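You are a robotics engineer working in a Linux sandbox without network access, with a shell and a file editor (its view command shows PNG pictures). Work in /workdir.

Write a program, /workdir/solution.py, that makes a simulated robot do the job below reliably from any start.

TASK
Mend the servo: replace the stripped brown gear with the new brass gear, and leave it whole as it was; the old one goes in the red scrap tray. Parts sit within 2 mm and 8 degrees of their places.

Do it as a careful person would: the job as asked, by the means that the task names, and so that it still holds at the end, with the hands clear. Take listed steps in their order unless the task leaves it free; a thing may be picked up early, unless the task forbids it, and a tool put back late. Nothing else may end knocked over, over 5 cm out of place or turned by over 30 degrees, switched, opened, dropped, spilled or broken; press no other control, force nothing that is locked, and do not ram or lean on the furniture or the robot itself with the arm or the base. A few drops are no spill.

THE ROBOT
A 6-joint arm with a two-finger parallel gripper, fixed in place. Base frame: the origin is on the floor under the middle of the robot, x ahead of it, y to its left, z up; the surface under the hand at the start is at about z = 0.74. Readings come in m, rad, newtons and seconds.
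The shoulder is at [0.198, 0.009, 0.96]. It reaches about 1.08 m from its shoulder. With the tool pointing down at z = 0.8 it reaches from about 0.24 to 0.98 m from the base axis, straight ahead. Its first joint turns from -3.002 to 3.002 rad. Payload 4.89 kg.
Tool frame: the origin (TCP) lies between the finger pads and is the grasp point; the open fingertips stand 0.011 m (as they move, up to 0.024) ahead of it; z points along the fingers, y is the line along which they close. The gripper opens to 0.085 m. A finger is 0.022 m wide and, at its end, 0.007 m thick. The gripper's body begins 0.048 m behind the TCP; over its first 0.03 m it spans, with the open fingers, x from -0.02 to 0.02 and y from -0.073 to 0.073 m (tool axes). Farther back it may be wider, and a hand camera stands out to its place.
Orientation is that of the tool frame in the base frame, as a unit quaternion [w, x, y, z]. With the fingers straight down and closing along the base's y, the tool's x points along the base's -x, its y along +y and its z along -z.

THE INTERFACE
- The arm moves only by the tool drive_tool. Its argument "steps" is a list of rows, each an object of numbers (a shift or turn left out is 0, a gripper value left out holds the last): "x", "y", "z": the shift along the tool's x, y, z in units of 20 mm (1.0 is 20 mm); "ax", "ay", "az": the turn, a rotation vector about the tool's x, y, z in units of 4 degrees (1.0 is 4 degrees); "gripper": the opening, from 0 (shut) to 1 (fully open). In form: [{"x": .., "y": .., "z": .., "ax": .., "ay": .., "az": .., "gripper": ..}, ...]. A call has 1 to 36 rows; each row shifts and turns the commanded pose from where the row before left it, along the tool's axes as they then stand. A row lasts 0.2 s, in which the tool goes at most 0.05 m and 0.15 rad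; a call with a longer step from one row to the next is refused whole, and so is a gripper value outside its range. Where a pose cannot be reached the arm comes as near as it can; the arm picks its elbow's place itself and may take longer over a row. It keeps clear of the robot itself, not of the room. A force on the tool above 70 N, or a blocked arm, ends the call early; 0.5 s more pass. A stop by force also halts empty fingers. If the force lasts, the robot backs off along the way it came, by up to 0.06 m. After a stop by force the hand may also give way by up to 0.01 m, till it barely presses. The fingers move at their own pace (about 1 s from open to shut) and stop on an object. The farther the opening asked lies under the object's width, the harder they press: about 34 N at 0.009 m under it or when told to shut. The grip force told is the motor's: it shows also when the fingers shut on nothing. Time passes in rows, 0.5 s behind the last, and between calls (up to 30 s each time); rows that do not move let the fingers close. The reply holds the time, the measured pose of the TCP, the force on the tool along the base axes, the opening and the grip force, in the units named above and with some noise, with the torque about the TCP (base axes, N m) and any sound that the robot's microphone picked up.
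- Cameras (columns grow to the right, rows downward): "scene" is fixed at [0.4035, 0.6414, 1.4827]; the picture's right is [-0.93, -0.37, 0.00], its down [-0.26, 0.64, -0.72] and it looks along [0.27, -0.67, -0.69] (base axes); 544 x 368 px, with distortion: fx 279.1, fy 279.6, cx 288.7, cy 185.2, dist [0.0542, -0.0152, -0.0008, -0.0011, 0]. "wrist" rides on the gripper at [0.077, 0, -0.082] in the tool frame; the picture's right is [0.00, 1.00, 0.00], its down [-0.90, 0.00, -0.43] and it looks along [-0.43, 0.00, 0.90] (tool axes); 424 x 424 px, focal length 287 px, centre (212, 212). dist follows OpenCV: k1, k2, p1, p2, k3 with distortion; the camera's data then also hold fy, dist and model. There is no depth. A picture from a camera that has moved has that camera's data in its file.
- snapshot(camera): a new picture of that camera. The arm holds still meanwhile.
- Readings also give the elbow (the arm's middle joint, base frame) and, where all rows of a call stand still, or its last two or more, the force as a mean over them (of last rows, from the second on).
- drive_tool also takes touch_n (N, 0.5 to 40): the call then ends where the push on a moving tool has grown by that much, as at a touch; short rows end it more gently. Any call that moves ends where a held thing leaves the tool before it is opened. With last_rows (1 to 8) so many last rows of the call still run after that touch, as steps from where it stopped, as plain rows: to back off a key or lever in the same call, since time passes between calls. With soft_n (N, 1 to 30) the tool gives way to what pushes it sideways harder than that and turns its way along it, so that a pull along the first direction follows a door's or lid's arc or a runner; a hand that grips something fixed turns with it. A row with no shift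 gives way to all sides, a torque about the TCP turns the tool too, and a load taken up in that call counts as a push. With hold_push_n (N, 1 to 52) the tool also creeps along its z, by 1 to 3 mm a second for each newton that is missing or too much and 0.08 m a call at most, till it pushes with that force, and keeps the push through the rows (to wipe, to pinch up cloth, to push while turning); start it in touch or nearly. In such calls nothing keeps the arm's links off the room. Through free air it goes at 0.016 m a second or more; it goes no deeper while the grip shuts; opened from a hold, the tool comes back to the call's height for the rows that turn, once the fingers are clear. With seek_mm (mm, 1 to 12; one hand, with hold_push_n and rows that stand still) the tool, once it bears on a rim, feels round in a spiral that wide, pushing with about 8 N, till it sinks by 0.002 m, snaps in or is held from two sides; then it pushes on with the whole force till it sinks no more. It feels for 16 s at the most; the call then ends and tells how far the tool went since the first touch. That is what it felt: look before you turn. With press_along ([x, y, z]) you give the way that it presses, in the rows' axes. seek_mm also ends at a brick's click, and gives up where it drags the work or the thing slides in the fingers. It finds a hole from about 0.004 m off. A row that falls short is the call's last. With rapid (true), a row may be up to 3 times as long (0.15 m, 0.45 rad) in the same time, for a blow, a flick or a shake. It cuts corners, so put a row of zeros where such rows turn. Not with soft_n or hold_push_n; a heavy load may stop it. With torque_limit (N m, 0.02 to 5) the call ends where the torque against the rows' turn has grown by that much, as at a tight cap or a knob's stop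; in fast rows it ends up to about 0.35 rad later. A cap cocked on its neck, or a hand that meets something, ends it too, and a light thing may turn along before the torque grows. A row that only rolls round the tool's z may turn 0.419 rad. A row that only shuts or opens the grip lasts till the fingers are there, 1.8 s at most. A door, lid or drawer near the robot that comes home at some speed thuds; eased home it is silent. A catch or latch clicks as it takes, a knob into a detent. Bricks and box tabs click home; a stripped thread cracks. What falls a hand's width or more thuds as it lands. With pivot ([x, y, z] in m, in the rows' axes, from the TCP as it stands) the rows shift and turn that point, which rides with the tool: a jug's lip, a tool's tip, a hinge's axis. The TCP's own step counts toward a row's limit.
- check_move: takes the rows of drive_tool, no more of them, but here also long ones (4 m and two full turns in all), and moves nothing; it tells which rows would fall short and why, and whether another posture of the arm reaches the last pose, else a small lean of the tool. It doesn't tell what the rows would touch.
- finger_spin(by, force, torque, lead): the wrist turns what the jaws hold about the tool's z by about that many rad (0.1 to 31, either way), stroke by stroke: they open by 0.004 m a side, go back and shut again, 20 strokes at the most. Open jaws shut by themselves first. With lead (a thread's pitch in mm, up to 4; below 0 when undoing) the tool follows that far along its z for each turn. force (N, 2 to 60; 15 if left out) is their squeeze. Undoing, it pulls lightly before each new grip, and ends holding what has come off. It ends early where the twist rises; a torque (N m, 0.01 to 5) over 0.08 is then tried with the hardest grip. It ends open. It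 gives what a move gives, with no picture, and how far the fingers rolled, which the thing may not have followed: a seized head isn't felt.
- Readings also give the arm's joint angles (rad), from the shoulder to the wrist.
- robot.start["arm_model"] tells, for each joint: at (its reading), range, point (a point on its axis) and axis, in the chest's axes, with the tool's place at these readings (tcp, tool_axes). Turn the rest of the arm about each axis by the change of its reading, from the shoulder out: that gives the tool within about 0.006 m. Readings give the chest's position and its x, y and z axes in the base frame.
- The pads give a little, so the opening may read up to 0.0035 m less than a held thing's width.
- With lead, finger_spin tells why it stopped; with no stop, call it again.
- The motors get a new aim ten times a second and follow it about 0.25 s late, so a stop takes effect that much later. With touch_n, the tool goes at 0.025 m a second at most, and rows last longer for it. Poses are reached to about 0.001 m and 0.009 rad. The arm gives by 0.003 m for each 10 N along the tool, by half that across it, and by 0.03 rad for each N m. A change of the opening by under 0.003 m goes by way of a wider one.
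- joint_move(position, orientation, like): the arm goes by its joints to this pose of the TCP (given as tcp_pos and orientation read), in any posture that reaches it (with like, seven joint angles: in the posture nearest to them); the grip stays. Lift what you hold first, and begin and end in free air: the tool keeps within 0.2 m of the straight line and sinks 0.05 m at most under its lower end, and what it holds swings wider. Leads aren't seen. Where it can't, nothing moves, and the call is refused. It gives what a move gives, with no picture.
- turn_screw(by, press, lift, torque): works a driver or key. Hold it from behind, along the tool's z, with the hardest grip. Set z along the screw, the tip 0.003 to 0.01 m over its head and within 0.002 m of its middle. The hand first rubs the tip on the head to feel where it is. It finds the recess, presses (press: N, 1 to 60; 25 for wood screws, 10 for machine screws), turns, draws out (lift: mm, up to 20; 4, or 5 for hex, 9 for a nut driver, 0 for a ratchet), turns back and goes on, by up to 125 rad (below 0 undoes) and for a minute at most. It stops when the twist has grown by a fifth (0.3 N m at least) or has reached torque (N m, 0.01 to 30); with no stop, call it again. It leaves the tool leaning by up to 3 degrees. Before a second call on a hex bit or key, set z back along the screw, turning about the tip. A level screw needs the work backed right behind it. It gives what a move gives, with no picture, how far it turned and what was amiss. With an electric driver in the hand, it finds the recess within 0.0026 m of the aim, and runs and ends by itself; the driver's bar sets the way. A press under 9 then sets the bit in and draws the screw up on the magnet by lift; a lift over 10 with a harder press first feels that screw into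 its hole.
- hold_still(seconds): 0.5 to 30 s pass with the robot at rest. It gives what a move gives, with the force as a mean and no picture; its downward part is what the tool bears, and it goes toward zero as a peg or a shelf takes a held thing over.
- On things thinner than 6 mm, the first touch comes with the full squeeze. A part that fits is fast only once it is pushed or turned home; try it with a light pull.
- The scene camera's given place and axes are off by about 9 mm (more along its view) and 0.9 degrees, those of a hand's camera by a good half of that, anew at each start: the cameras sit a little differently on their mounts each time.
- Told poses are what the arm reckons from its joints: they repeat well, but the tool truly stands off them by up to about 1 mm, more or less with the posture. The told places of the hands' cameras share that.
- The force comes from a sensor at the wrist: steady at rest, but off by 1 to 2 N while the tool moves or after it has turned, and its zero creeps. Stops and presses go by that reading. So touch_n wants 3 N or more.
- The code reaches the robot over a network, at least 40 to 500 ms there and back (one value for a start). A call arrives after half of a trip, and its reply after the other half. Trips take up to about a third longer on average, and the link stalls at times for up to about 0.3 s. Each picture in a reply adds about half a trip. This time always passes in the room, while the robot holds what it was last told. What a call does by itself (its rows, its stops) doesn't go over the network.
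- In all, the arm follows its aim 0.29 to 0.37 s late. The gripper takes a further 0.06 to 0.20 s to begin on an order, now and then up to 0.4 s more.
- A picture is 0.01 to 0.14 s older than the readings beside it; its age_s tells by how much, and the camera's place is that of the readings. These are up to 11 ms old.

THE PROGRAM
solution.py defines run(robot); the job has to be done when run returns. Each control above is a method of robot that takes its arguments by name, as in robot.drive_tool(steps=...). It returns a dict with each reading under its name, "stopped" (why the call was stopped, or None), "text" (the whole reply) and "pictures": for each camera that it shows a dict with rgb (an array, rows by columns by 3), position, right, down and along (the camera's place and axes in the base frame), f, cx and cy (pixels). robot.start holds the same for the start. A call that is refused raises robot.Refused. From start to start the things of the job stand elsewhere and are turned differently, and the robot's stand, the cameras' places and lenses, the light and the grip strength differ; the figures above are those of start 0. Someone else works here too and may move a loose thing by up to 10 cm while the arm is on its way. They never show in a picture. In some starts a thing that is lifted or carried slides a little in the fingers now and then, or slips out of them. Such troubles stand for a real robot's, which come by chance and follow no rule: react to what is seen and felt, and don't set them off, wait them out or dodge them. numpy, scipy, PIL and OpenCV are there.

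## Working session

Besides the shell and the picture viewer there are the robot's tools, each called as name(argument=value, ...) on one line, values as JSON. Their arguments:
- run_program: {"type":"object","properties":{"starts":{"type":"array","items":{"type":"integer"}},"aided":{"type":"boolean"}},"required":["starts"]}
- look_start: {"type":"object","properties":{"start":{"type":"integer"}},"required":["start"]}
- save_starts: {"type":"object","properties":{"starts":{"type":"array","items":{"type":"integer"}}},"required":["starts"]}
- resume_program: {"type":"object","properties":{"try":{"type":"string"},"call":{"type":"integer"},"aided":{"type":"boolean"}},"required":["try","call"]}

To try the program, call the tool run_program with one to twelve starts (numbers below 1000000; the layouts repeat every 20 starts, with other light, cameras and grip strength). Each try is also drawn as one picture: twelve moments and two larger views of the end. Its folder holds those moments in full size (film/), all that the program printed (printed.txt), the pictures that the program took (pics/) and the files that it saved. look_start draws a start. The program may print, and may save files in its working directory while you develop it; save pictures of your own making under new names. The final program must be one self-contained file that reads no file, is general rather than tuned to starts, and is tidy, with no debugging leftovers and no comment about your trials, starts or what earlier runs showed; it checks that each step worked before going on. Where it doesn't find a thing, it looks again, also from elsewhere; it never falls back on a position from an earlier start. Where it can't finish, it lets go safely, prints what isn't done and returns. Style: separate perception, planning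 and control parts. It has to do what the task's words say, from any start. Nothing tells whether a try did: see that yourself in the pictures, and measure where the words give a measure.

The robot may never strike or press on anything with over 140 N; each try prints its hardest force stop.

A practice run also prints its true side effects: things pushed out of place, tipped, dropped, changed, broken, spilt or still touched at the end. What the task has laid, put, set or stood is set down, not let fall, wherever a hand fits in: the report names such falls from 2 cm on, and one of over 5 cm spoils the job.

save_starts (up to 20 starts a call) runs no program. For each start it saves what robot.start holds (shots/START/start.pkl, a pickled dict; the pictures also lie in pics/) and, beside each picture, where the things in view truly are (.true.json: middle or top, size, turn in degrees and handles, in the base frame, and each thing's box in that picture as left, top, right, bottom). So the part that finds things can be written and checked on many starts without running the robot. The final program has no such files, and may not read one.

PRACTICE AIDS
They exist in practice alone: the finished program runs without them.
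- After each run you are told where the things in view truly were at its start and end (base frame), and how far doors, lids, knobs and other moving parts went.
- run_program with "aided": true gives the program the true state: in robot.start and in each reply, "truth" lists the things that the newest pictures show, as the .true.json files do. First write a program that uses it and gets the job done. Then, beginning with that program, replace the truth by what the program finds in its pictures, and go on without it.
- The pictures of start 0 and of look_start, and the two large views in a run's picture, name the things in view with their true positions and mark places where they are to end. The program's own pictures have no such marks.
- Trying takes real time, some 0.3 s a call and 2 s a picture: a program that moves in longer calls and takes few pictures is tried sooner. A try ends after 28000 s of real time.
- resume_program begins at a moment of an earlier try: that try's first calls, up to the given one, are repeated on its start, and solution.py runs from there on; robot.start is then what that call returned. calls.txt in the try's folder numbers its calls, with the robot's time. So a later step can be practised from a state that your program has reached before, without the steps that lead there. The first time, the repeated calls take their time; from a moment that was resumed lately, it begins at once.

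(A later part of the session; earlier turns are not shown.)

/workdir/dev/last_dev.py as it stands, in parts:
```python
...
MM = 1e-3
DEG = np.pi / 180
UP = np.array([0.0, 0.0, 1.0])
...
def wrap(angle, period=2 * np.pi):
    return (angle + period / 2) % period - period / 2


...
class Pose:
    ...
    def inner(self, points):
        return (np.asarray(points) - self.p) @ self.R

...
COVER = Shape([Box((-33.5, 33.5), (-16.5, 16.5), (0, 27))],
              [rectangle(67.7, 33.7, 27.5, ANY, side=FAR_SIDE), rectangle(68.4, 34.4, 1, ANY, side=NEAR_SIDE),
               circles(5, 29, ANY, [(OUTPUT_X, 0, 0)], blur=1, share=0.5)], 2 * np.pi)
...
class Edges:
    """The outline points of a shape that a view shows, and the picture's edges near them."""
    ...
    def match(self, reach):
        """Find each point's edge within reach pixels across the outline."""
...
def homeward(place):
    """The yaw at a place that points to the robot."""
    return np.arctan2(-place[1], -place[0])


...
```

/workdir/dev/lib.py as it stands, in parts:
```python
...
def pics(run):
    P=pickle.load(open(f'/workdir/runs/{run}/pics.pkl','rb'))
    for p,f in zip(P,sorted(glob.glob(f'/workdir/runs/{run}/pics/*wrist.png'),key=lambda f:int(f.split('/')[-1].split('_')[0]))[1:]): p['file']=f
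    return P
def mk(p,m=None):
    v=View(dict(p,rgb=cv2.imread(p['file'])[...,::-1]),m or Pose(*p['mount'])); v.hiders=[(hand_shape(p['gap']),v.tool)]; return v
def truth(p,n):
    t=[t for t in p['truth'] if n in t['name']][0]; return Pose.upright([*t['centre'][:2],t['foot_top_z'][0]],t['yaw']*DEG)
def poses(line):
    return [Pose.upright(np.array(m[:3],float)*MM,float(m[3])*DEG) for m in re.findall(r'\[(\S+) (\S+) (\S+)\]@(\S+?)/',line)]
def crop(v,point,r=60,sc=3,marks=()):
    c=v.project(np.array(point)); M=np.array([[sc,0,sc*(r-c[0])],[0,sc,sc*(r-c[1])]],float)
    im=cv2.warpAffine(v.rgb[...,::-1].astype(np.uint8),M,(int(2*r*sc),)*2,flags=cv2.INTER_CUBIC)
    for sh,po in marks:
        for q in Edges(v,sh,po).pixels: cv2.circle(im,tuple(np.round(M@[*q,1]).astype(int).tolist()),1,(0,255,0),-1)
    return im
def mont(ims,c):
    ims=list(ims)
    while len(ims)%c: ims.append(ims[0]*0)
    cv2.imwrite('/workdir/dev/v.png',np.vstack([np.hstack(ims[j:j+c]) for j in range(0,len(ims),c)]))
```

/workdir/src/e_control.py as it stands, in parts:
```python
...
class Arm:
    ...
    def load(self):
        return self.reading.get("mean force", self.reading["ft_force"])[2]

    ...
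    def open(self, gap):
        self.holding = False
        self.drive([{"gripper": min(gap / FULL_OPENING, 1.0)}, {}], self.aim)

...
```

View /workdir/dev/v.png

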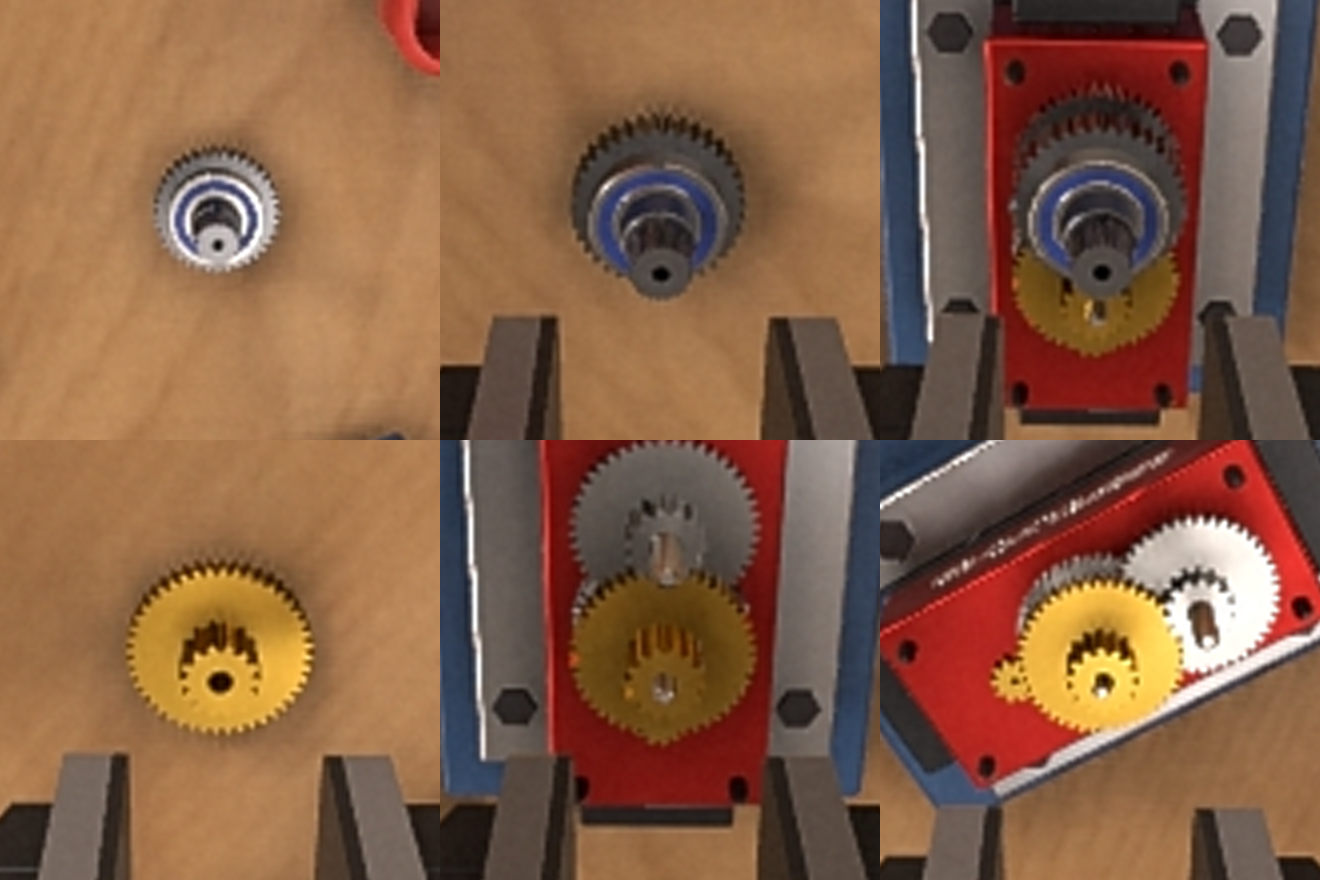

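```bash
cd /workdir && for s in 2 15; do tail -22 runs/018_start$s/log.txt | cut -c1-200; tail -4 runs/018_start$s/calls.txt | cut -c1-300; done
```

```text
  > find_loose(scrap tray)
    > find(scrap tray, ([0.679 -0.308 0.740], [0.596 -0.490 0.740], [0.761 -0.125 0.740], [0.542 -0.246 0.740], [0.728 -0.440 0.740], [0.811 -0.258 0.740]))
      48.7 n9 [670.4 -293.3 1079.2]@156.1/0.2 F[-0.3 0.6 0.4] g0.0  
      50.4 n5 [678.8 -307.8 1079.0]@155.6/0.2 F[-0.1 0.3 0.6] g0.0  
      pic 10
        = recognise(view10, SCRAP_TRAY, [613.37 -66.27 739.60]@0.0/0.0, 0.0595, 3.1416) -> ([601.19 -52.06 739.60]@13.1/0.0, 0.9865)
        = recognise(view10, SCRAP_TRAY, [808.45 -355.40 739.60]@0.0/0.0, 0.0595, 3.1416) -> ([839.13 -364.69 739.60]@-1.0/0.0, 0.6579)
        = recognise(view10, SCRAP_TRAY, [836.30 -135.68 739.60]@0.0/0.0, 0.0595, 3.1416) -> ([854.42 -192.89 739.60]@-26.9/0.0, 0.1870)
      = sightings(view10, scrap tray, 0.7396) -> ([601.19 -52.06 739.60]@13.1/0.0, [839.13 -364.69 739.60]@-1.0/0.0)
      55.0 n10 [595.7 -121.8 1079.8]@175.0/0.0 F[-0.6 0.5 0.3] g0.0  
      pic 11
      = recognise(view11, SCRAP_TRAY, [601.19 -52.06 739.60]@13.1/0.0, 0.0298) -> ([600.76 -53.20 739.60]@13.1/0.0, 0.4995)
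      57.9 n9 [607.3 17.7 1079.4]@175.0/0.0 F[-0.2 0.7 0.2] g0.0  
      pic 12
      = recognise(view12, SCRAP_TRAY, [601.19 -52.06 739.60]@13.1/0.0, 0.0298) -> ([595.85 -33.41 739.60]@13.4/0.0, 0.5193)
      61.9 n19 [800.2 -408.5 1077.4]@157.3/0.3 F[-0.3 0.3 0.0] g0.0  
      ! find(scrap tray, ([0.679 -0.308 0.740], [0.596 -0.490 0.740], [0.761 -0.125 0.740], [0.542 -0.246 0.740], [0.728 -0.440 0.740], [0.811 -0.258 0.740])) Unfinished('the arm was stopped on its wa
    ! find_loose(scrap tray) Unfinished('the arm was stopped on its way')
  ! survey() Unfinished('the arm was stopped on its way')
> leave()
  62.8 n1 [800.4 -408.4 1079.9]@157.3/0.4 F[-0.3 0.6 0.1] g0.0  
= leave() -> None
33 57.9 s drive_tool
34 58.0 s snapshot
35 61.9 s drive_tool
36 62.8 s drive_tool
      11.8 n12 [435.7 -412.2 1080.1]@136.7/0.1 F[-1.8 1.3 0.4] g85.3  
      pic 2
        = recognise(view2, CLOSED_SERVO, [488.77 -261.16 740.00]@0.0/0.0, 0.0563, 3.1416) -> ([518.12 -296.77 740.00]@-83.5/0.0, 0.6046)
        = recognise(view2, CLOSED_SERVO, [849.35 -296.29 740.00]@0.0/0.0, 0.0563, 3.1416) -> ([801.39 -275.76 740.00]@3.7/0.0, 0.6486)
      = sightings(view2, servo, 0.7400) -> ()
      16.5 n13 [171.0 -574.8 1079.6]@106.8/0.2 F[-2.1 2.8 0.8] g85.3  
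      pic 3
      = sightings(view3, servo, 0.7400) -> ()
      22.4 n22 [583.1 -138.8 1079.9]@166.6/0.1 F[-0.2 0.5 0.1] g85.3  
      pic 4
        = recognise(view4, CLOSED_SERVO, [507.15 -264.41 740.00]@0.0/0.0, 0.0563, 3.1416) -> ([516.85 -306.88 740.00]@-83.8/0.0, 0.5859)
        = recognise(view4, CLOSED_SERVO, [808.76 -379.69 740.00]@0.0/0.0, 0.0563, 3.1416) -> ([790.65 -398.83 740.00]@68.7/0.0, 0.5013)
        = recognise(view4, CLOSED_SERVO, [1133.49 -125.33 740.00]@0.0/0.0, 0.0563, 3.1416) -> ([1141.02 -102.07 740.00]@49.8/0.0, 0.5590)
        = recognise(view4, CLOSED_SERVO, [780.35 -170.45 740.00]@0.0/0.0, 0.0563, 3.1416) -> ([762.32 -226.14 740.00]@42.3/0.0, 0.2062)
      = sightings(view4, servo, 0.7400) -> ()
      29.4 n29 [-28.4 -515.3 1080.3]@90.4/0.0 F[-1.9 3.3 1.1] g85.3  
      ! find(servo, ([0.523 -0.331 0.740], [0.669 -0.261 0.740], [0.436 -0.412 -0.000], [0.171 -0.575 -0.000], [0.584 -0.139 -0.000], [-0.139 -0.584 -0.000])) Unfinished('the arm was stopped on its wa
    ! find_servo() Unfinished('the arm was stopped on its way')
  ! survey() Unfinished('the arm was stopped on its way')
> leave()
  30.5 n1 [-28.3 -515.4 1079.1]@90.4/0.1 F[-2.3 3.1 1.2] g85.3  
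= leave() -> None
9 22.4 s drive_tool
10 22.7 s snapshot
11 29.4 s drive_tool
12 30.5 s drive_tool
```

```bash
cd /workdir && grep -n -A42 "> fit(cover" runs/018_start3/log.txt | cut -c1-190; python - <<'E'
import json,glob,numpy as np
for s in range(20):
    d={}
    for f in glob.glob(f'shots/{s}/pics/*.true.json'):
        j=json.load(open(f))
        for t in (j if isinstance(j,list) else j.get('things',j)): d[t['name']]=np.array(t.get('centre',t.get('top')))
    print(s,' '.join(f"{k.split()[0]}:r{np.hypot(*v[:2]):.2f}@{np.degrees(np.arctan2(v[1],v[0])):.0f}" for k,v in d.items() if k.split()[0] not in('black','red')))
E
```

```text
385:> fit(cover)
386-  > pick(cover)
387-    345.1 n2 [259.2 505.2 878.4]@135.6/0.0 F[0.0 -0.4 0.1] g46.1  
388-    > reach_for(cover)
389-      > measure(cover, [273.08 361.30 803.00]@135.8/0.0)
390-        346.0 n1 [258.9 504.8 885.0]@135.6/0.0 F[0.1 0.1 0.0] g46.1  
391-        349.3 n13 [272.6 361.3 884.8]@-164.5/0.1 F[2.0 1.1 -1.7] g46.1  
392-        pic 36
393-        = recognise(view36, COVER, [273.08 361.30 739.50]@-44.2/0.0, 0.0250, 0.4189) -> ([273.65 360.91 739.50]@-44.3/0.0, 0.9572)
394-        353.5 n15 [273.5 360.8 803.2]@135.7/0.1 F[0.6 0.4 -0.2] g46.1   |gear [354 349 754]@-43.0/0
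395-        pic 37
396-        = recognise(view37, COVER, [273.65 360.91 739.50]@-44.3/0.0, 0.0060) -> ([277.11 364.11 739.50]@-43.8/0.0, 0.1358)
397-        = refine (view36, view37) COVER [277.50 361.91 734.43]@-43.8/0.0 -> ([274.36 361.10 737.69]@-44.3/0.0, 0.0954)
398-      = measure(cover, [273.08 361.30 803.00]@135.8/0.0) -> None
399-      > find_loose(cover)
400-        > find(cover, ([0.273 0.361 0.740], [0.433 0.241 0.740], [0.114 0.482 0.740], [0.413 0.381 0.740], [0.254 0.501 0.740], [0.480 0.055 0.740]))
401-          356.9 n12 [273.3 360.7 1078.9]@135.7/0.1 F[-0.5 0.0 -0.2] g46.1  
402-          361.5 n19 [273.3 360.9 1079.3]@-127.5/0.2 F[4.2 2.1 -2.8] g46.1  
403-          pic 38
404-            = recognise(view38, COVER, [353.33 347.07 739.50]@0.0/0.0, 0.0299, 3.1416) -> ([353.79 349.53 739.50]@-43.0/0.0, 0.9694)
405-            = recognise(view38, COVER, [438.18 777.40 739.50]@0.0/0.0, 0.0299, 3.1416) -> ([451.81 768.93 739.50]@-34.0/0.0, 0.5309)
406-            = recognise(view38, COVER, [221.02 785.23 739.50]@0.0/0.0, 0.0299, 3.1416) -> ([208.84 765.85 739.50]@53.5/0.0, 0.5031)
407-            = recognise(view38, COVER, [545.90 458.15 739.50]@0.0/0.0, 0.0299, 3.1416) -> ([544.01 465.06 739.50]@3.0/0.0, 0.7586)
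408-          = sightings(view38, cover, 0.7395) -> ([353.79 349.53 739.50]@-43.0/0.0, [544.01 465.06 739.50]@3.0/0.0)
409-          369.3 n9 [403.3 298.3 1078.5]@-135.5/0.2 F[3.6 1.9 -2.0] g46.1  
410-          pic 39
411-          = recognise(view39, COVER, [353.79 349.53 739.50]@-43.0/0.0, 0.0150) -> ([353.54 349.58 739.50]@-43.0/0.0, 0.8797)
412-          372.1 n9 [305.2 398.5 1079.0]@-135.5/0.2 F[3.4 1.9 -2.0] g46.1  
413-          pic 40
414-          = recognise(view40, COVER, [353.79 349.53 739.50]@-43.0/0.0, 0.0150) -> ([353.84 349.24 739.50]@-43.1/0.0, 0.9751)
415-        = find(cover, ([0.273 0.361 0.740], [0.433 0.241 0.740], [0.114 0.482 0.740], [0.413 0.381 0.740], [0.254 0.501 0.740], [0.480 0.055 0.740])) -> [353.69 349.41 739.50]@-43.0/0.0
416-      = find_loose(cover) -> None
417-      > measure(cover, [353.69 349.41 803.00]@137.0/0.0)
418-        375.9 n14 [354.1 348.6 884.0]@-163.2/0.1 F[2.4 1.6 -1.6] g46.1  
419-        pic 41
420-        = recognise(view41, COVER, [353.69 349.41 739.50]@-43.0/0.0, 0.0250, 0.4189) -> ([353.62 349.50 739.50]@-43.2/0.0, 0.9603)
421-        380.1 n15 [354.2 348.9 802.5]@136.7/0.2 F[0.1 0.0 -0.3] g46.1  
422-        pic 42
423-        = recognise(view42, COVER, [353.62 349.50 739.50]@-43.2/0.0, 0.0060) -> ([353.54 349.98 739.50]@-43.1/0.0, 0.9103)
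424-        = refine (view41, view42) COVER [353.94 349.60 738.61]@-43.1/0.0 -> ([353.86 349.67 738.77]@-43.1/0.0, 0.9151)
425-      = measure(cover, [353.69 349.41 803.00]@137.0/0.0) -> [353.86 349.67 738.77]@-43.1/0.0
426-    = reach_for(cover) -> [353.86 349.67 738.77]@-43.1/0.0
427-    381.7 n3 [354.0 349.0 801.6]@136.7/0.2 F[0.1 0.0 0.4] g46.1  
--
462:> fit(cover)
463-  > pick(cover)
464-    413.3 n2 [353.2 349.4 801.6]@136.4/0.1 F[-0.1 -0.7 -1.3] g46.1  
465-    > reach_for(cover)
466-      > measure(cover, [353.86 349.67 802.27]@136.9/0.0)
467-        414.8 n4 [353.1 349.3 884.4]@136.4/0.2 F[-0.4 -0.4 -0.7] g46.1  
468-        418.2 n13 [353.9 349.6 884.2]@-163.6/0.2 F[1.9 0.9 -1.5] g46.1  
469-        pic 44
470-        = recognise(view44, COVER, [353.86 349.67 738.77]@-43.1/0.0, 0.0250, 0.4189) -> ([353.86 349.52 738.77]@-43.5/0.0, 0.9740)
471-        422.3 n15 [353.3 349.5 802.3]@136.6/0.1 F[0.3 0.3 -0.3] g46.1  
472-        pic 45
473-        = recognise(view45, COVER, [353.86 349.52 738.77]@-43.5/0.0, 0.0060) -> ([353.93 349.12 738.77]@-43.5/0.0, 0.8759)
474-        = refine (view44, view45) COVER [353.59 349.44 739.50]@-43.5/0.0 -> ([353.73 349.35 739.23]@-43.5/0.0, 0.8974)
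475-      = measure(cover, [353.86 349.67 802.27]@136.9/0.0) -> [353.73 349.35 739.23]@-43.5/0.0
476-    = reach_for(cover) -> [353.73 349.35 739.23]@-43.5/0.0
477-    423.9 n3 [353.3 349.5 802.4]@136.1/0.1 F[-0.1 -0.3 0.0] g46.1  
478-    425.5 n4 [353.4 349.6 802.5]@136.0/0.2 F[0.3 -0.1 -0.4] g46.1  
479-    427.0 n4 [353.5 349.7 802.8]@136.2/0.3 F[-0.2 -0.3 0.1] g46.1  
480-    = trim [-0.4 0.2 -0.3] -> [-0.2 0.4 0.1] in 2
481-      429.9 n11t [353.2 349.8 767.6]@136.2/0.3 F[0.1 0.4 -0.6] g46.1  
482-    = lower(0.7677) -> True
483-      431.9 n3 [353.2 349.8 767.8]@136.2/0.2 F[0.2 0.2 -0.6] g34.1  
484-    = grip(0.0340) -> True
485-    433.8 n6 [353.1 349.6 783.7]@136.2/0.3 F[-0.2 0.1 -1.2] g34.1   |gear [354 349 770]@-44.0/0
486-  = pick(cover) -> True
487-  > sight_seat(cover)
488-    435.5 n5 [354.1 349.3 894.8]@136.2/0.3 F[0.5 -0.1 -0.7] g34.1   |gear [354 349 881]@-44.0/0
489-    437.8 n8 [315.5 450.4 894.9]@135.7/0.1 F[-0.1 0.2 -0.1] g34.1   |gear [316 450 881]@-44.0/0
490-    pic 46
491-    > check_servo(view46)
492-      = recognise(view46, OPEN_SERVO, [270.35 493.87 739.50]@-44.2/0.0, 0.0080, 0.1047) -> ([270.30 494.03 739.50]@-44.2/0.0, 0.9595)
493-    = check_servo(view46) -> True
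494-    = recognise(view46, COVER, [315.91 450.31 866.41]@-44.3/0.1, 0.0050, 0) -> ([315.75 450.57 866.41]@-44.3/0.1, 0.7625)
495-  = sight_seat(cover) -> True
496-  > insert(cover, [0.000 0.000 0.000])
497-    440.1 n6 [270.4 494.9 867.7]@135.7/0.1 F[0.1 0.5 -0.6] g34.1   |gear [271 494 854]@-44.0/0
498-    441.6 n4 [270.5 494.9 867.8]@135.7/0.1 F[-0.2 0.3 -0.1] g34.1  
499-    443.2 n4 [270.1 494.1 867.5]@135.5/0.2 F[0.2 -0.3 -1.2] g34.1  
500-    = trim [0.5 0.6 0.6] -> [0.2 -0.2 0.4] in 2
501-      445.9 n10t [270.4 494.4 838.8]@135.5/0.2 F[-0.1 0.8 0.8] g34.1   |gear [271 494 825]@-45.0/0
502-    = lower(0.8381) -> True
503-      451.1 n24t [270.1 494.1 821.8]@135.5/0.1 F[0.6 -1.9 -2.3] g34.1 stopped in row 23: TOUCH snap |gear [271 493 808]@-45.0/0
504-      452.4 n3 [270.1 494.0 821.8]@135.5/0.1 F[0.0 -1.6 -0.4] g34.1  
0 servo:r0.65@-25 new:r0.78@-37 scrap:r0.64@-9
1 servo:r0.74@-29 new:r0.84@-46 scrap:r0.63@-17 white:r0.87@-45
2 servo:r0.75@-24 new:r0.62@-20 scrap:r0.61@-4 teal:r0.68@26 white:r0.68@27
3 servo:r0.56@61 new:r0.69@63 white:r0.77@46
4 servo:r0.71@55 new:r0.81@38 scrap:r0.61@70 teal:r0.60@109 white:r0.60@111
5 servo:r0.64@-25 new:r0.80@-33 scrap:r0.75@-18
6 servo:r0.63@59 scrap:r0.61@75 teal:r0.60@109 white:r0.60@111 servo:r0.87@68
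7 servo:r0.69@61 new:r0.81@48 scrap:r0.65@73
8 servo:r0.68@69 new:r0.60@57 scrap:r0.48@52 teal:r0.62@114 white:r0.62@115
9 servo:r0.73@-22 new:r0.79@-37 scrap:r0.71@-8 teal:r0.73@24 white:r0.73@25
10 servo:r0.68@57 new:r0.68@38 scrap:r0.59@75 servo:r0.88@69 white:r0.86@42
11 servo:r0.60@-28 new:r0.70@-19 scrap:r0.61@-6 white:r0.80@-40
12 servo:r0.71@-22 new:r0.68@-13 scrap:r0.78@-7
13 servo:r0.70@-25 new:r0.81@-47 scrap:r0.64@-12 teal:r0.66@22 white:r0.66@23
14 servo:r0.64@-19 new:r0.69@-33 scrap:r0.68@-4
15 servo:r0.60@-29 new:r0.74@-30 scrap:r0.71@-22 white:r0.81@-41
16 servo:r0.65@63 new:r0.61@53 scrap:r0.61@80 servo:r0.87@69 teal:r0.62@114
17 servo:r0.58@62 new:r0.65@38 scrap:r0.64@79 teal:r0.62@114 white:r0.62@115
18 servo:r0.68@-22 new:r0.80@-41 scrap:r0.67@-4
19 servo:r0.68@-35 scrap:r0.66@-19 teal:r0.63@14 white:r0.63@15
```

```bash
cd /workdir && cat > /tmp/a.py <<'E'
exec(open('/workdir/dev/lib.py').read())
seen=set()
for r in sorted(glob.glob('runs/01[48]*')):
    P=pics(r[5:]); T=P[-1]['truth']
    for t in T:
        if t['name'] not in seen: seen.add(t['name']); print({k:v for k,v in t.items() if k!='box'})
for r in sorted(glob.glob('runs/01[48]*')):
    P=pics(r[5:]); p=P[min(16,len(P)-1)]
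    try:
        L=truth(p,'leaflet'); g=truth(p,'brass'); s=truth(p,'vice')
        print(r[5:],'brass in leaflet frame',L.inner(g.p)[:2]/MM,'servo',L.inner(s.p)[:2]/MM,'home',round(wrap(homeward(g.p)-L.yaw)/DEG),'brass in servo frame',s.inner(g.p)/MM)
    except Exception as e: print(r,'-')
E
python /tmp/a.py
```

```text
{'name': 'servo in its vice', 'centre': [0.647, -0.359, 0.779], 'size': [0.12, 0.084, 0.078], 'yaw': -122.0, 'tilt': 0, 'foot_top_z': [0.74, 0.818]}
{'name': 'new brass gear', 'centre': [0.647, -0.36, 0.808], 'size': [0.023, 0.022, 0.012], 'yaw': 152.0, 'tilt': 0, 'foot_top_z': [0.802, 0.814]}
{'name': 'black gear cover', 'centre': [0.647, -0.359, 0.808], 'size': [0.068, 0.034, 0.028], 'yaw': -122.0, 'tilt': 0, 'foot_top_z': [0.794, 0.822]}
{'name': 'red servo wheel', 'centre': [0.656, -0.346, 0.829], 'size': [0.03, 0.03, 0.01], 'yaw': -122.0, 'tilt': 0, 'foot_top_z': [0.824, 0.834]}
{'name': 'white servo tray', 'centre': [0.607, -0.617, 0.749], 'size': [0.22, 0.22, 0.018], 'yaw': -97.0, 'tilt': 0, 'foot_top_z': [0.74, 0.758]}
{'name': 'servo leaflet', 'centre': [0.853, -0.336, 0.873], 'size': [0.42, 0.193, 0.265], 'yaw': -92.0, 'tilt': 0, 'foot_top_z': [0.74, 1.005]}
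{'name': 'red scrap tray', 'centre': [0.607, -0.182, 0.755], 'size': [0.12, 0.1, 0.03], 'yaw': -76.0, 'tilt': 0, 'foot_top_z': [0.74, 0.77]}
{'name': 'grey output gear', 'centre': [0.656, -0.346, 0.819], 'size': [0.023, 0.022, 0.024], 'yaw': -122.0, 'tilt': 0, 'foot_top_z': [0.807, 0.831]}
{'name': 'teal junior t-shirt', 'centre': [0.616, 0.2, 0.778], 'corners': [[0.516, 0.124, 0.749], [0.678, 0.128, 0.751], [0.712, 0.26, 0.745], [0.561, 0.3, 0.762]], 'top_z': 0.852, 'own_corners': [[0.609, 0.176, 0.773], [0.641, 0.198, 0.746], [0.557, 0.223, 0.745], [0.712, 0.26, 0.745]], 'lies_open': 0.17, 'neck': [0.631, 0.269, 0.746]}
{'name': 'yellow duster', 'centre': [0.591, -0.944, 0.757], 'corners': [[0.468, -0.927, 0.741], [0.451, -0.996, 0.753], [0.705, -0.959, 0.753], [0.676, -0.886, 0.756]], 'top_z': 0.8, 'own_corners': [[0.655, -0.886, 0.744], [0.705, -0.959, 0.753], [0.473, -0.954, 0.741], [0.605, -0.881, 0.754]], 'lies_open': 0.32}
{'name': 'white first gear', 'centre': [0.647, -0.36, 0.798], 'size': [0.023, 0.022, 0.008], 'yaw': -122.0, 'tilt': 0, 'foot_top_z': [0.794, 0.802]}
{'name': 'silver second gear', 'centre': [0.656, -0.346, 0.803], 'size': [0.023, 0.022, 0.01], 'yaw': -122.0, 'tilt': 0, 'foot_top_z': [0.798, 0.807]}
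{'name': 'ball bearing', 'centre': [0.656, -0.346, 0.816], 'size': [0.019, 0.018, 0.005], 'yaw': -122.0, 'tilt': 0, 'foot_top_z': [0.813, 0.818]}
{'name': 'stripped brown gear', 'centre': [0.607, -0.182, 0.75], 'size': [0.023, 0.022, 0.012], 'yaw': -17.0, 'tilt': 0, 'foot_top_z': [0.744, 0.756]}
{'name': 'white laundry tub', 'centre': [0.61, 0.21, 0.775], 'size': [0.25, 0.2, 0.07], 'yaw': 0.0, 'tilt': 0, 'foot_top_z': [0.74, 0.81]}
014_start1 brass in leaflet frame [ 278.12 -256.45] servo [  30.18 -205.07] home -134 brass in servo frame [240.41  79.48   4.  ]
014_start4 brass in leaflet frame [ 199.37 -308.15] servo [ -27.46 -213.17] home -144 brass in servo frame [245.79  -7.38   4.  ]
014_start5 brass in leaflet frame [ 101.78 -242.81] servo [ -69.85 -334.83] home -124 brass in servo frame [186.04  57.58   0.  ]
018_start10 brass in leaflet frame [ 210.93 -406.74] servo [  52.58 -253.96] home -143 brass in servo frame [219.92  -7.58   0.  ]
018_start11 brass in leaflet frame [ -30.26 -186.84] servo [  31.52 -314.78] home -106 brass in servo frame [ 46.78 134.15   0.  ]
018_start12 brass in leaflet frame [-155.35 -293.76] servo [ -37.49 -299.87] home -105 brass in servo frame [-112.84  -34.56    0.  ]
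018_start13 brass in leaflet frame [ 337.66 -308.94] servo [  50.12 -222.91] home -138 brass in servo frame [296.16  48.73   4.  ]
018_start14 brass in leaflet frame [  96.11 -331.51] servo [ -68.67 -293.93] home -127 brass in servo frame [154.58 -68.34   0.  ]
018_start15 brass in leaflet frame [ 121.72 -211.91] servo [  45.63 -322.25] home -119 brass in servo frame [ 88.97 100.25   0.  ]
018_start2 brass in leaflet frame [ -51. -282.] servo [  48. -186.] home -110 brass in servo frame [-133.13  -35.97    0.  ]
018_start3 brass in leaflet frame [  -9.4  -191.81] servo [ -62.59 -307.38] home -121 brass in servo frame [-50.29 116.86   0.  ]
018_start6 brass in leaflet frame [ 297. -305.] servo [  -9. -257.] home -142 brass in servo frame [297.87 -84.93   4.  ]
018_start7 brass in leaflet frame [ 115.47 -203.05] servo [ -89.51 -200.47] home -133 brass in servo frame [185.37  87.54   4.  ]
018_start8 brass in leaflet frame [  73.54 -313.33] servo [  -3.26 -186.97] home -124 brass in servo frame [  95.63 -112.79    0.  ]
018_start9 brass in leaflet frame [ 272. -276.] servo [  77. -230.] home -127 brass in servo frame [190.25 -62.82   4.  ]
```

```bash
cd /workdir && cat > /tmp/b.py <<'E'
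exec(open('/workdir/dev/lib.py').read())
ims=[]
for r in ['018_start3','018_start9','018_start7','018_start12','018_start13','018_start14','018_start6']:
    P=pics(r); L=open(f'runs/{r}/log.txt').read().split('\n')
    for l in L:
        m=re.match(r'\s*= recognise\(view(\d+), COVER, .*0.0050, 0\)',l)
        if m:
            v=mk(P[int(m[1])]); po=poses(l)[1]; e=Edges(v,COVER,po); e.match(2)
            print(r,m[1],l[-8:], np.round(e.strength*9).astype(int))
            ims.append(crop(v,po.p+.014*UP,110,2,[(COVER,po)])); break
mont(ims,3)
E
python /tmp/b.py
```

```text
018_start3 43  0.5663) [9 9 9 9 9 9 9 9 9 9 9 9 9 9 9 9 9 9 9 9 9 9 9 9 9 9 9 9 9 9 9 9 9 9 9 9 9 9 9 9 9 9 9 9 9 9 9 9 9 9 9 9 9 9 9 9 9 9 9 9 9 9 9 9 9 9 9 9 9 9 9 9 9 9 9 9 9 9 9 9 9 9 9 9]
018_start9 43  0.7025) [9 9 9 9 9 9 9 9 9 9 9 9 9 9 9 9 9 9 9 9 9 9 9 9 9 9 9 9 9 9 9 9 9 9 9 9 9 9 9 9 9 9 9 9 9 9 9 9 9 9 9 9 9 9 9 9 9 9 9 9 9 9 9 9 9 9 9 9 9 9 9 9 9 9 9 9 9 9 9]
018_start7 38  0.7491) [9 9 9 9 9 9 9 9 9 9 9 9 9 9 9 9 9 9 9 9 9 9 9 9 9 9 9 9 9 9 9 9 9 9 9 9 9 9 9 9 9 9 9 9 9 9 9 9 9 9 9 9 9 9 9 9 9 9 9 9 9 9 9 9 9 9 9 9 9 9 9 9 9 9 9 9 9 9 9]
018_start12 38  0.7471) [9 9 9 9 9 9 9 9 9 9 9 9 9 9 9 9 9 9 9 9 9 9 9 9 9 9 9 9 9 9 9 9 9 9 9 9 9 9 9 9 9 9 9 9 9 9 9 9 9 9 9 9 9 9 9 9 9 9 9 9 9 9 9 9 9 9 9 9 9 9 9 9 9 9 9 9 9 9 9 9 9 9 9 9]
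018_start13 38  0.6264) [9 9 9 9 9 9 9 9 9 9 9 9 9 9 9 9 9 9 9 9 9 9 9 9 9 9 9 9 9 9 9 9 9 9 9 9 9 9 9 9 9 9 9 9 9 9 9 9 9 9 9 9 9 9 9 9 9 9 9 9 9 9 9 9 9 9 9 9 9 9 9 9 9 9 9 9 9 9 9 9 9 9 9 9]
018_start14 38  0.7339) [9 9 9 9 9 9 9 9 9 9 9 9 9 9 9 9 9 9 9 9 9 9 9 9 9 9 9 9 9 9 9 9 9 9 9 9 9 9 9 9 9 9 9 9 9 9 9 9 9 9 9 9 9 9 9 9 9 9 9 9 9 9 9 9 9 9 9 9 9 9 9 9 9 9 9 9 9 9 9 9]
018_start6 38  0.7580) [9 9 9 9 9 9 9 9 9 9 9 9 9 9 9 9 9 9 9 9 9 9 9 9 9 9 9 9 9 9 9 9 9 9 9 9 9 9 9 9 9 9 9 9 9 9 9 9 9 9 9 9 9 9 9 9 9 9 9 9 9 9 9 9 9 9 9 9 9 9 9 9 9 9 9 9 9 9 9 9 9 9 9 9]
```

View /workdir/dev/v.png

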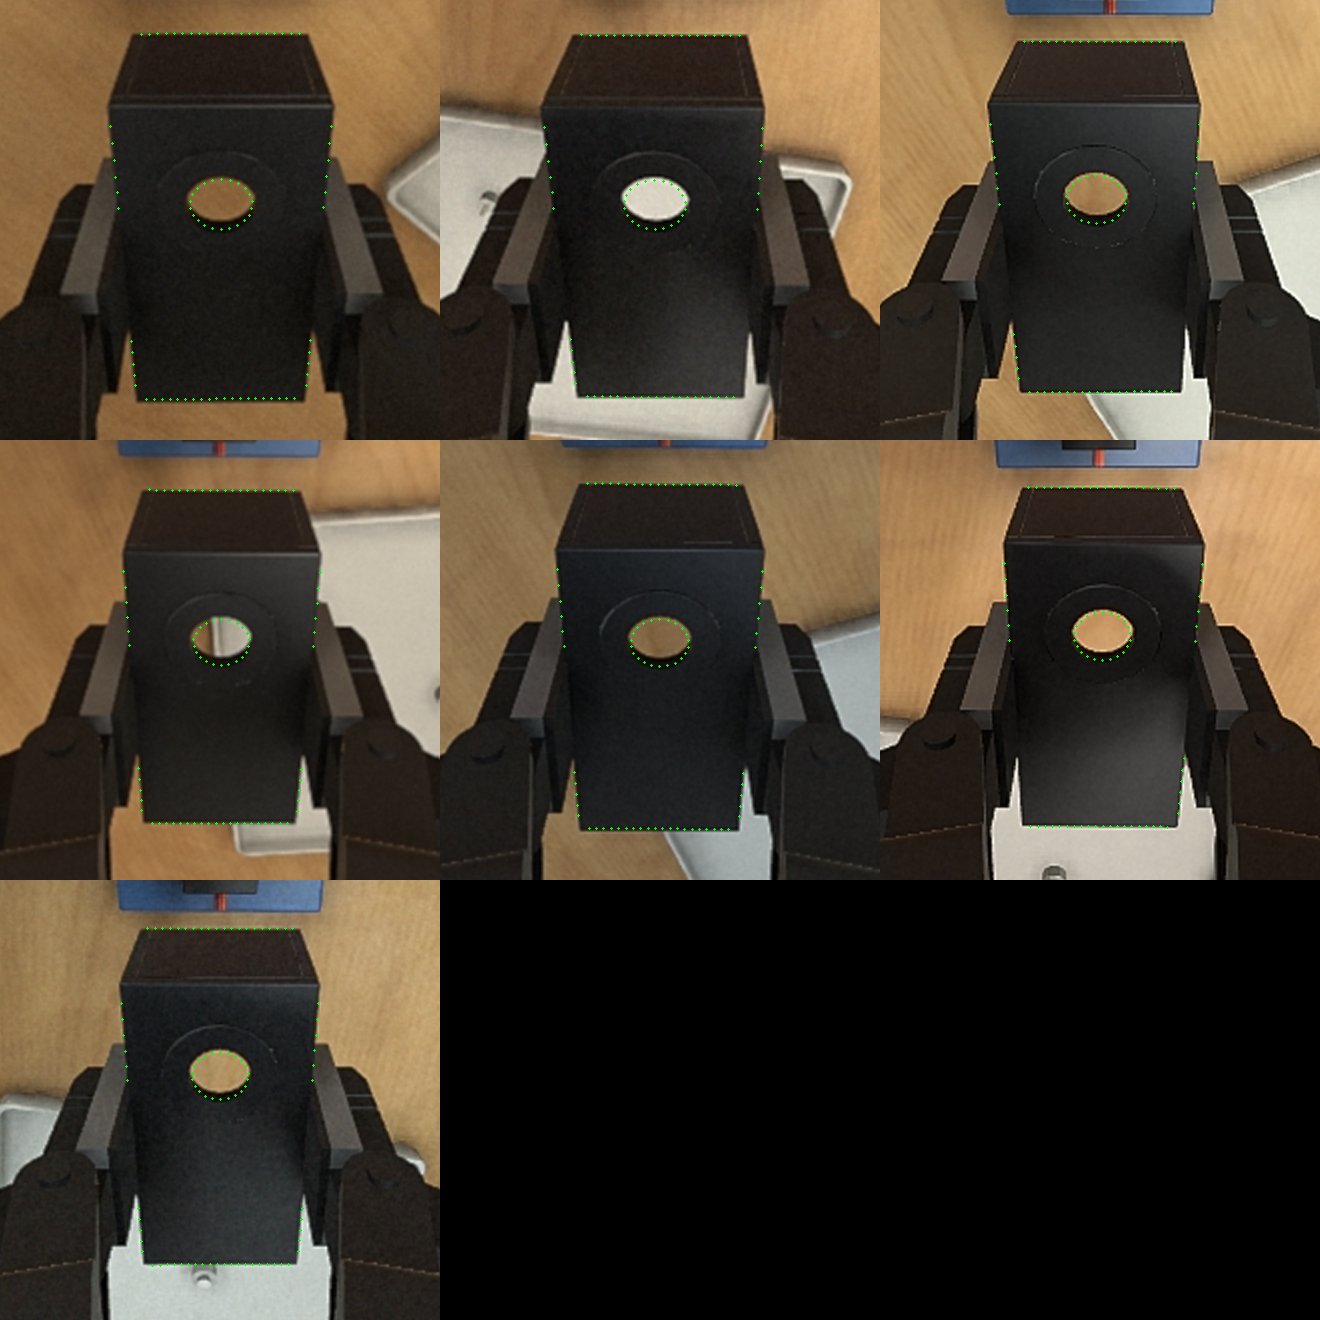

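```bash
cd /workdir && ls runs/018_start11/film | head -20; cat > /tmp/b.py <<'E'
exec(open('/workdir/dev/lib.py').read())
ims=[]
for r in ['018_start11','018_start3']:
    f=sorted(glob.glob(f'runs/{r}/film/*'))
    ims.append(cv2.resize(cv2.imread(f[6]),(600,400)))
for r in ['018_start11','018_start9']:
    P=pics(r); two=[]
    for p in P[-2:]:
        two.append(cv2.resize(crop(mk(p),truth(p,'wheel').p+.01*UP,50,4)[:,50:350],(300,400)))
    ims.append(np.hstack(two))
mont(ims,2)
E
python /tmp/b.py
```

```text
00_0s.png
01_27s.png
02_52s.png
03_74s.png
04_99s.png
05_129s.png
06_154s.png
07_195s.png
08_244s.png
09_303s.png
10_376s.png
11_447s.png
```

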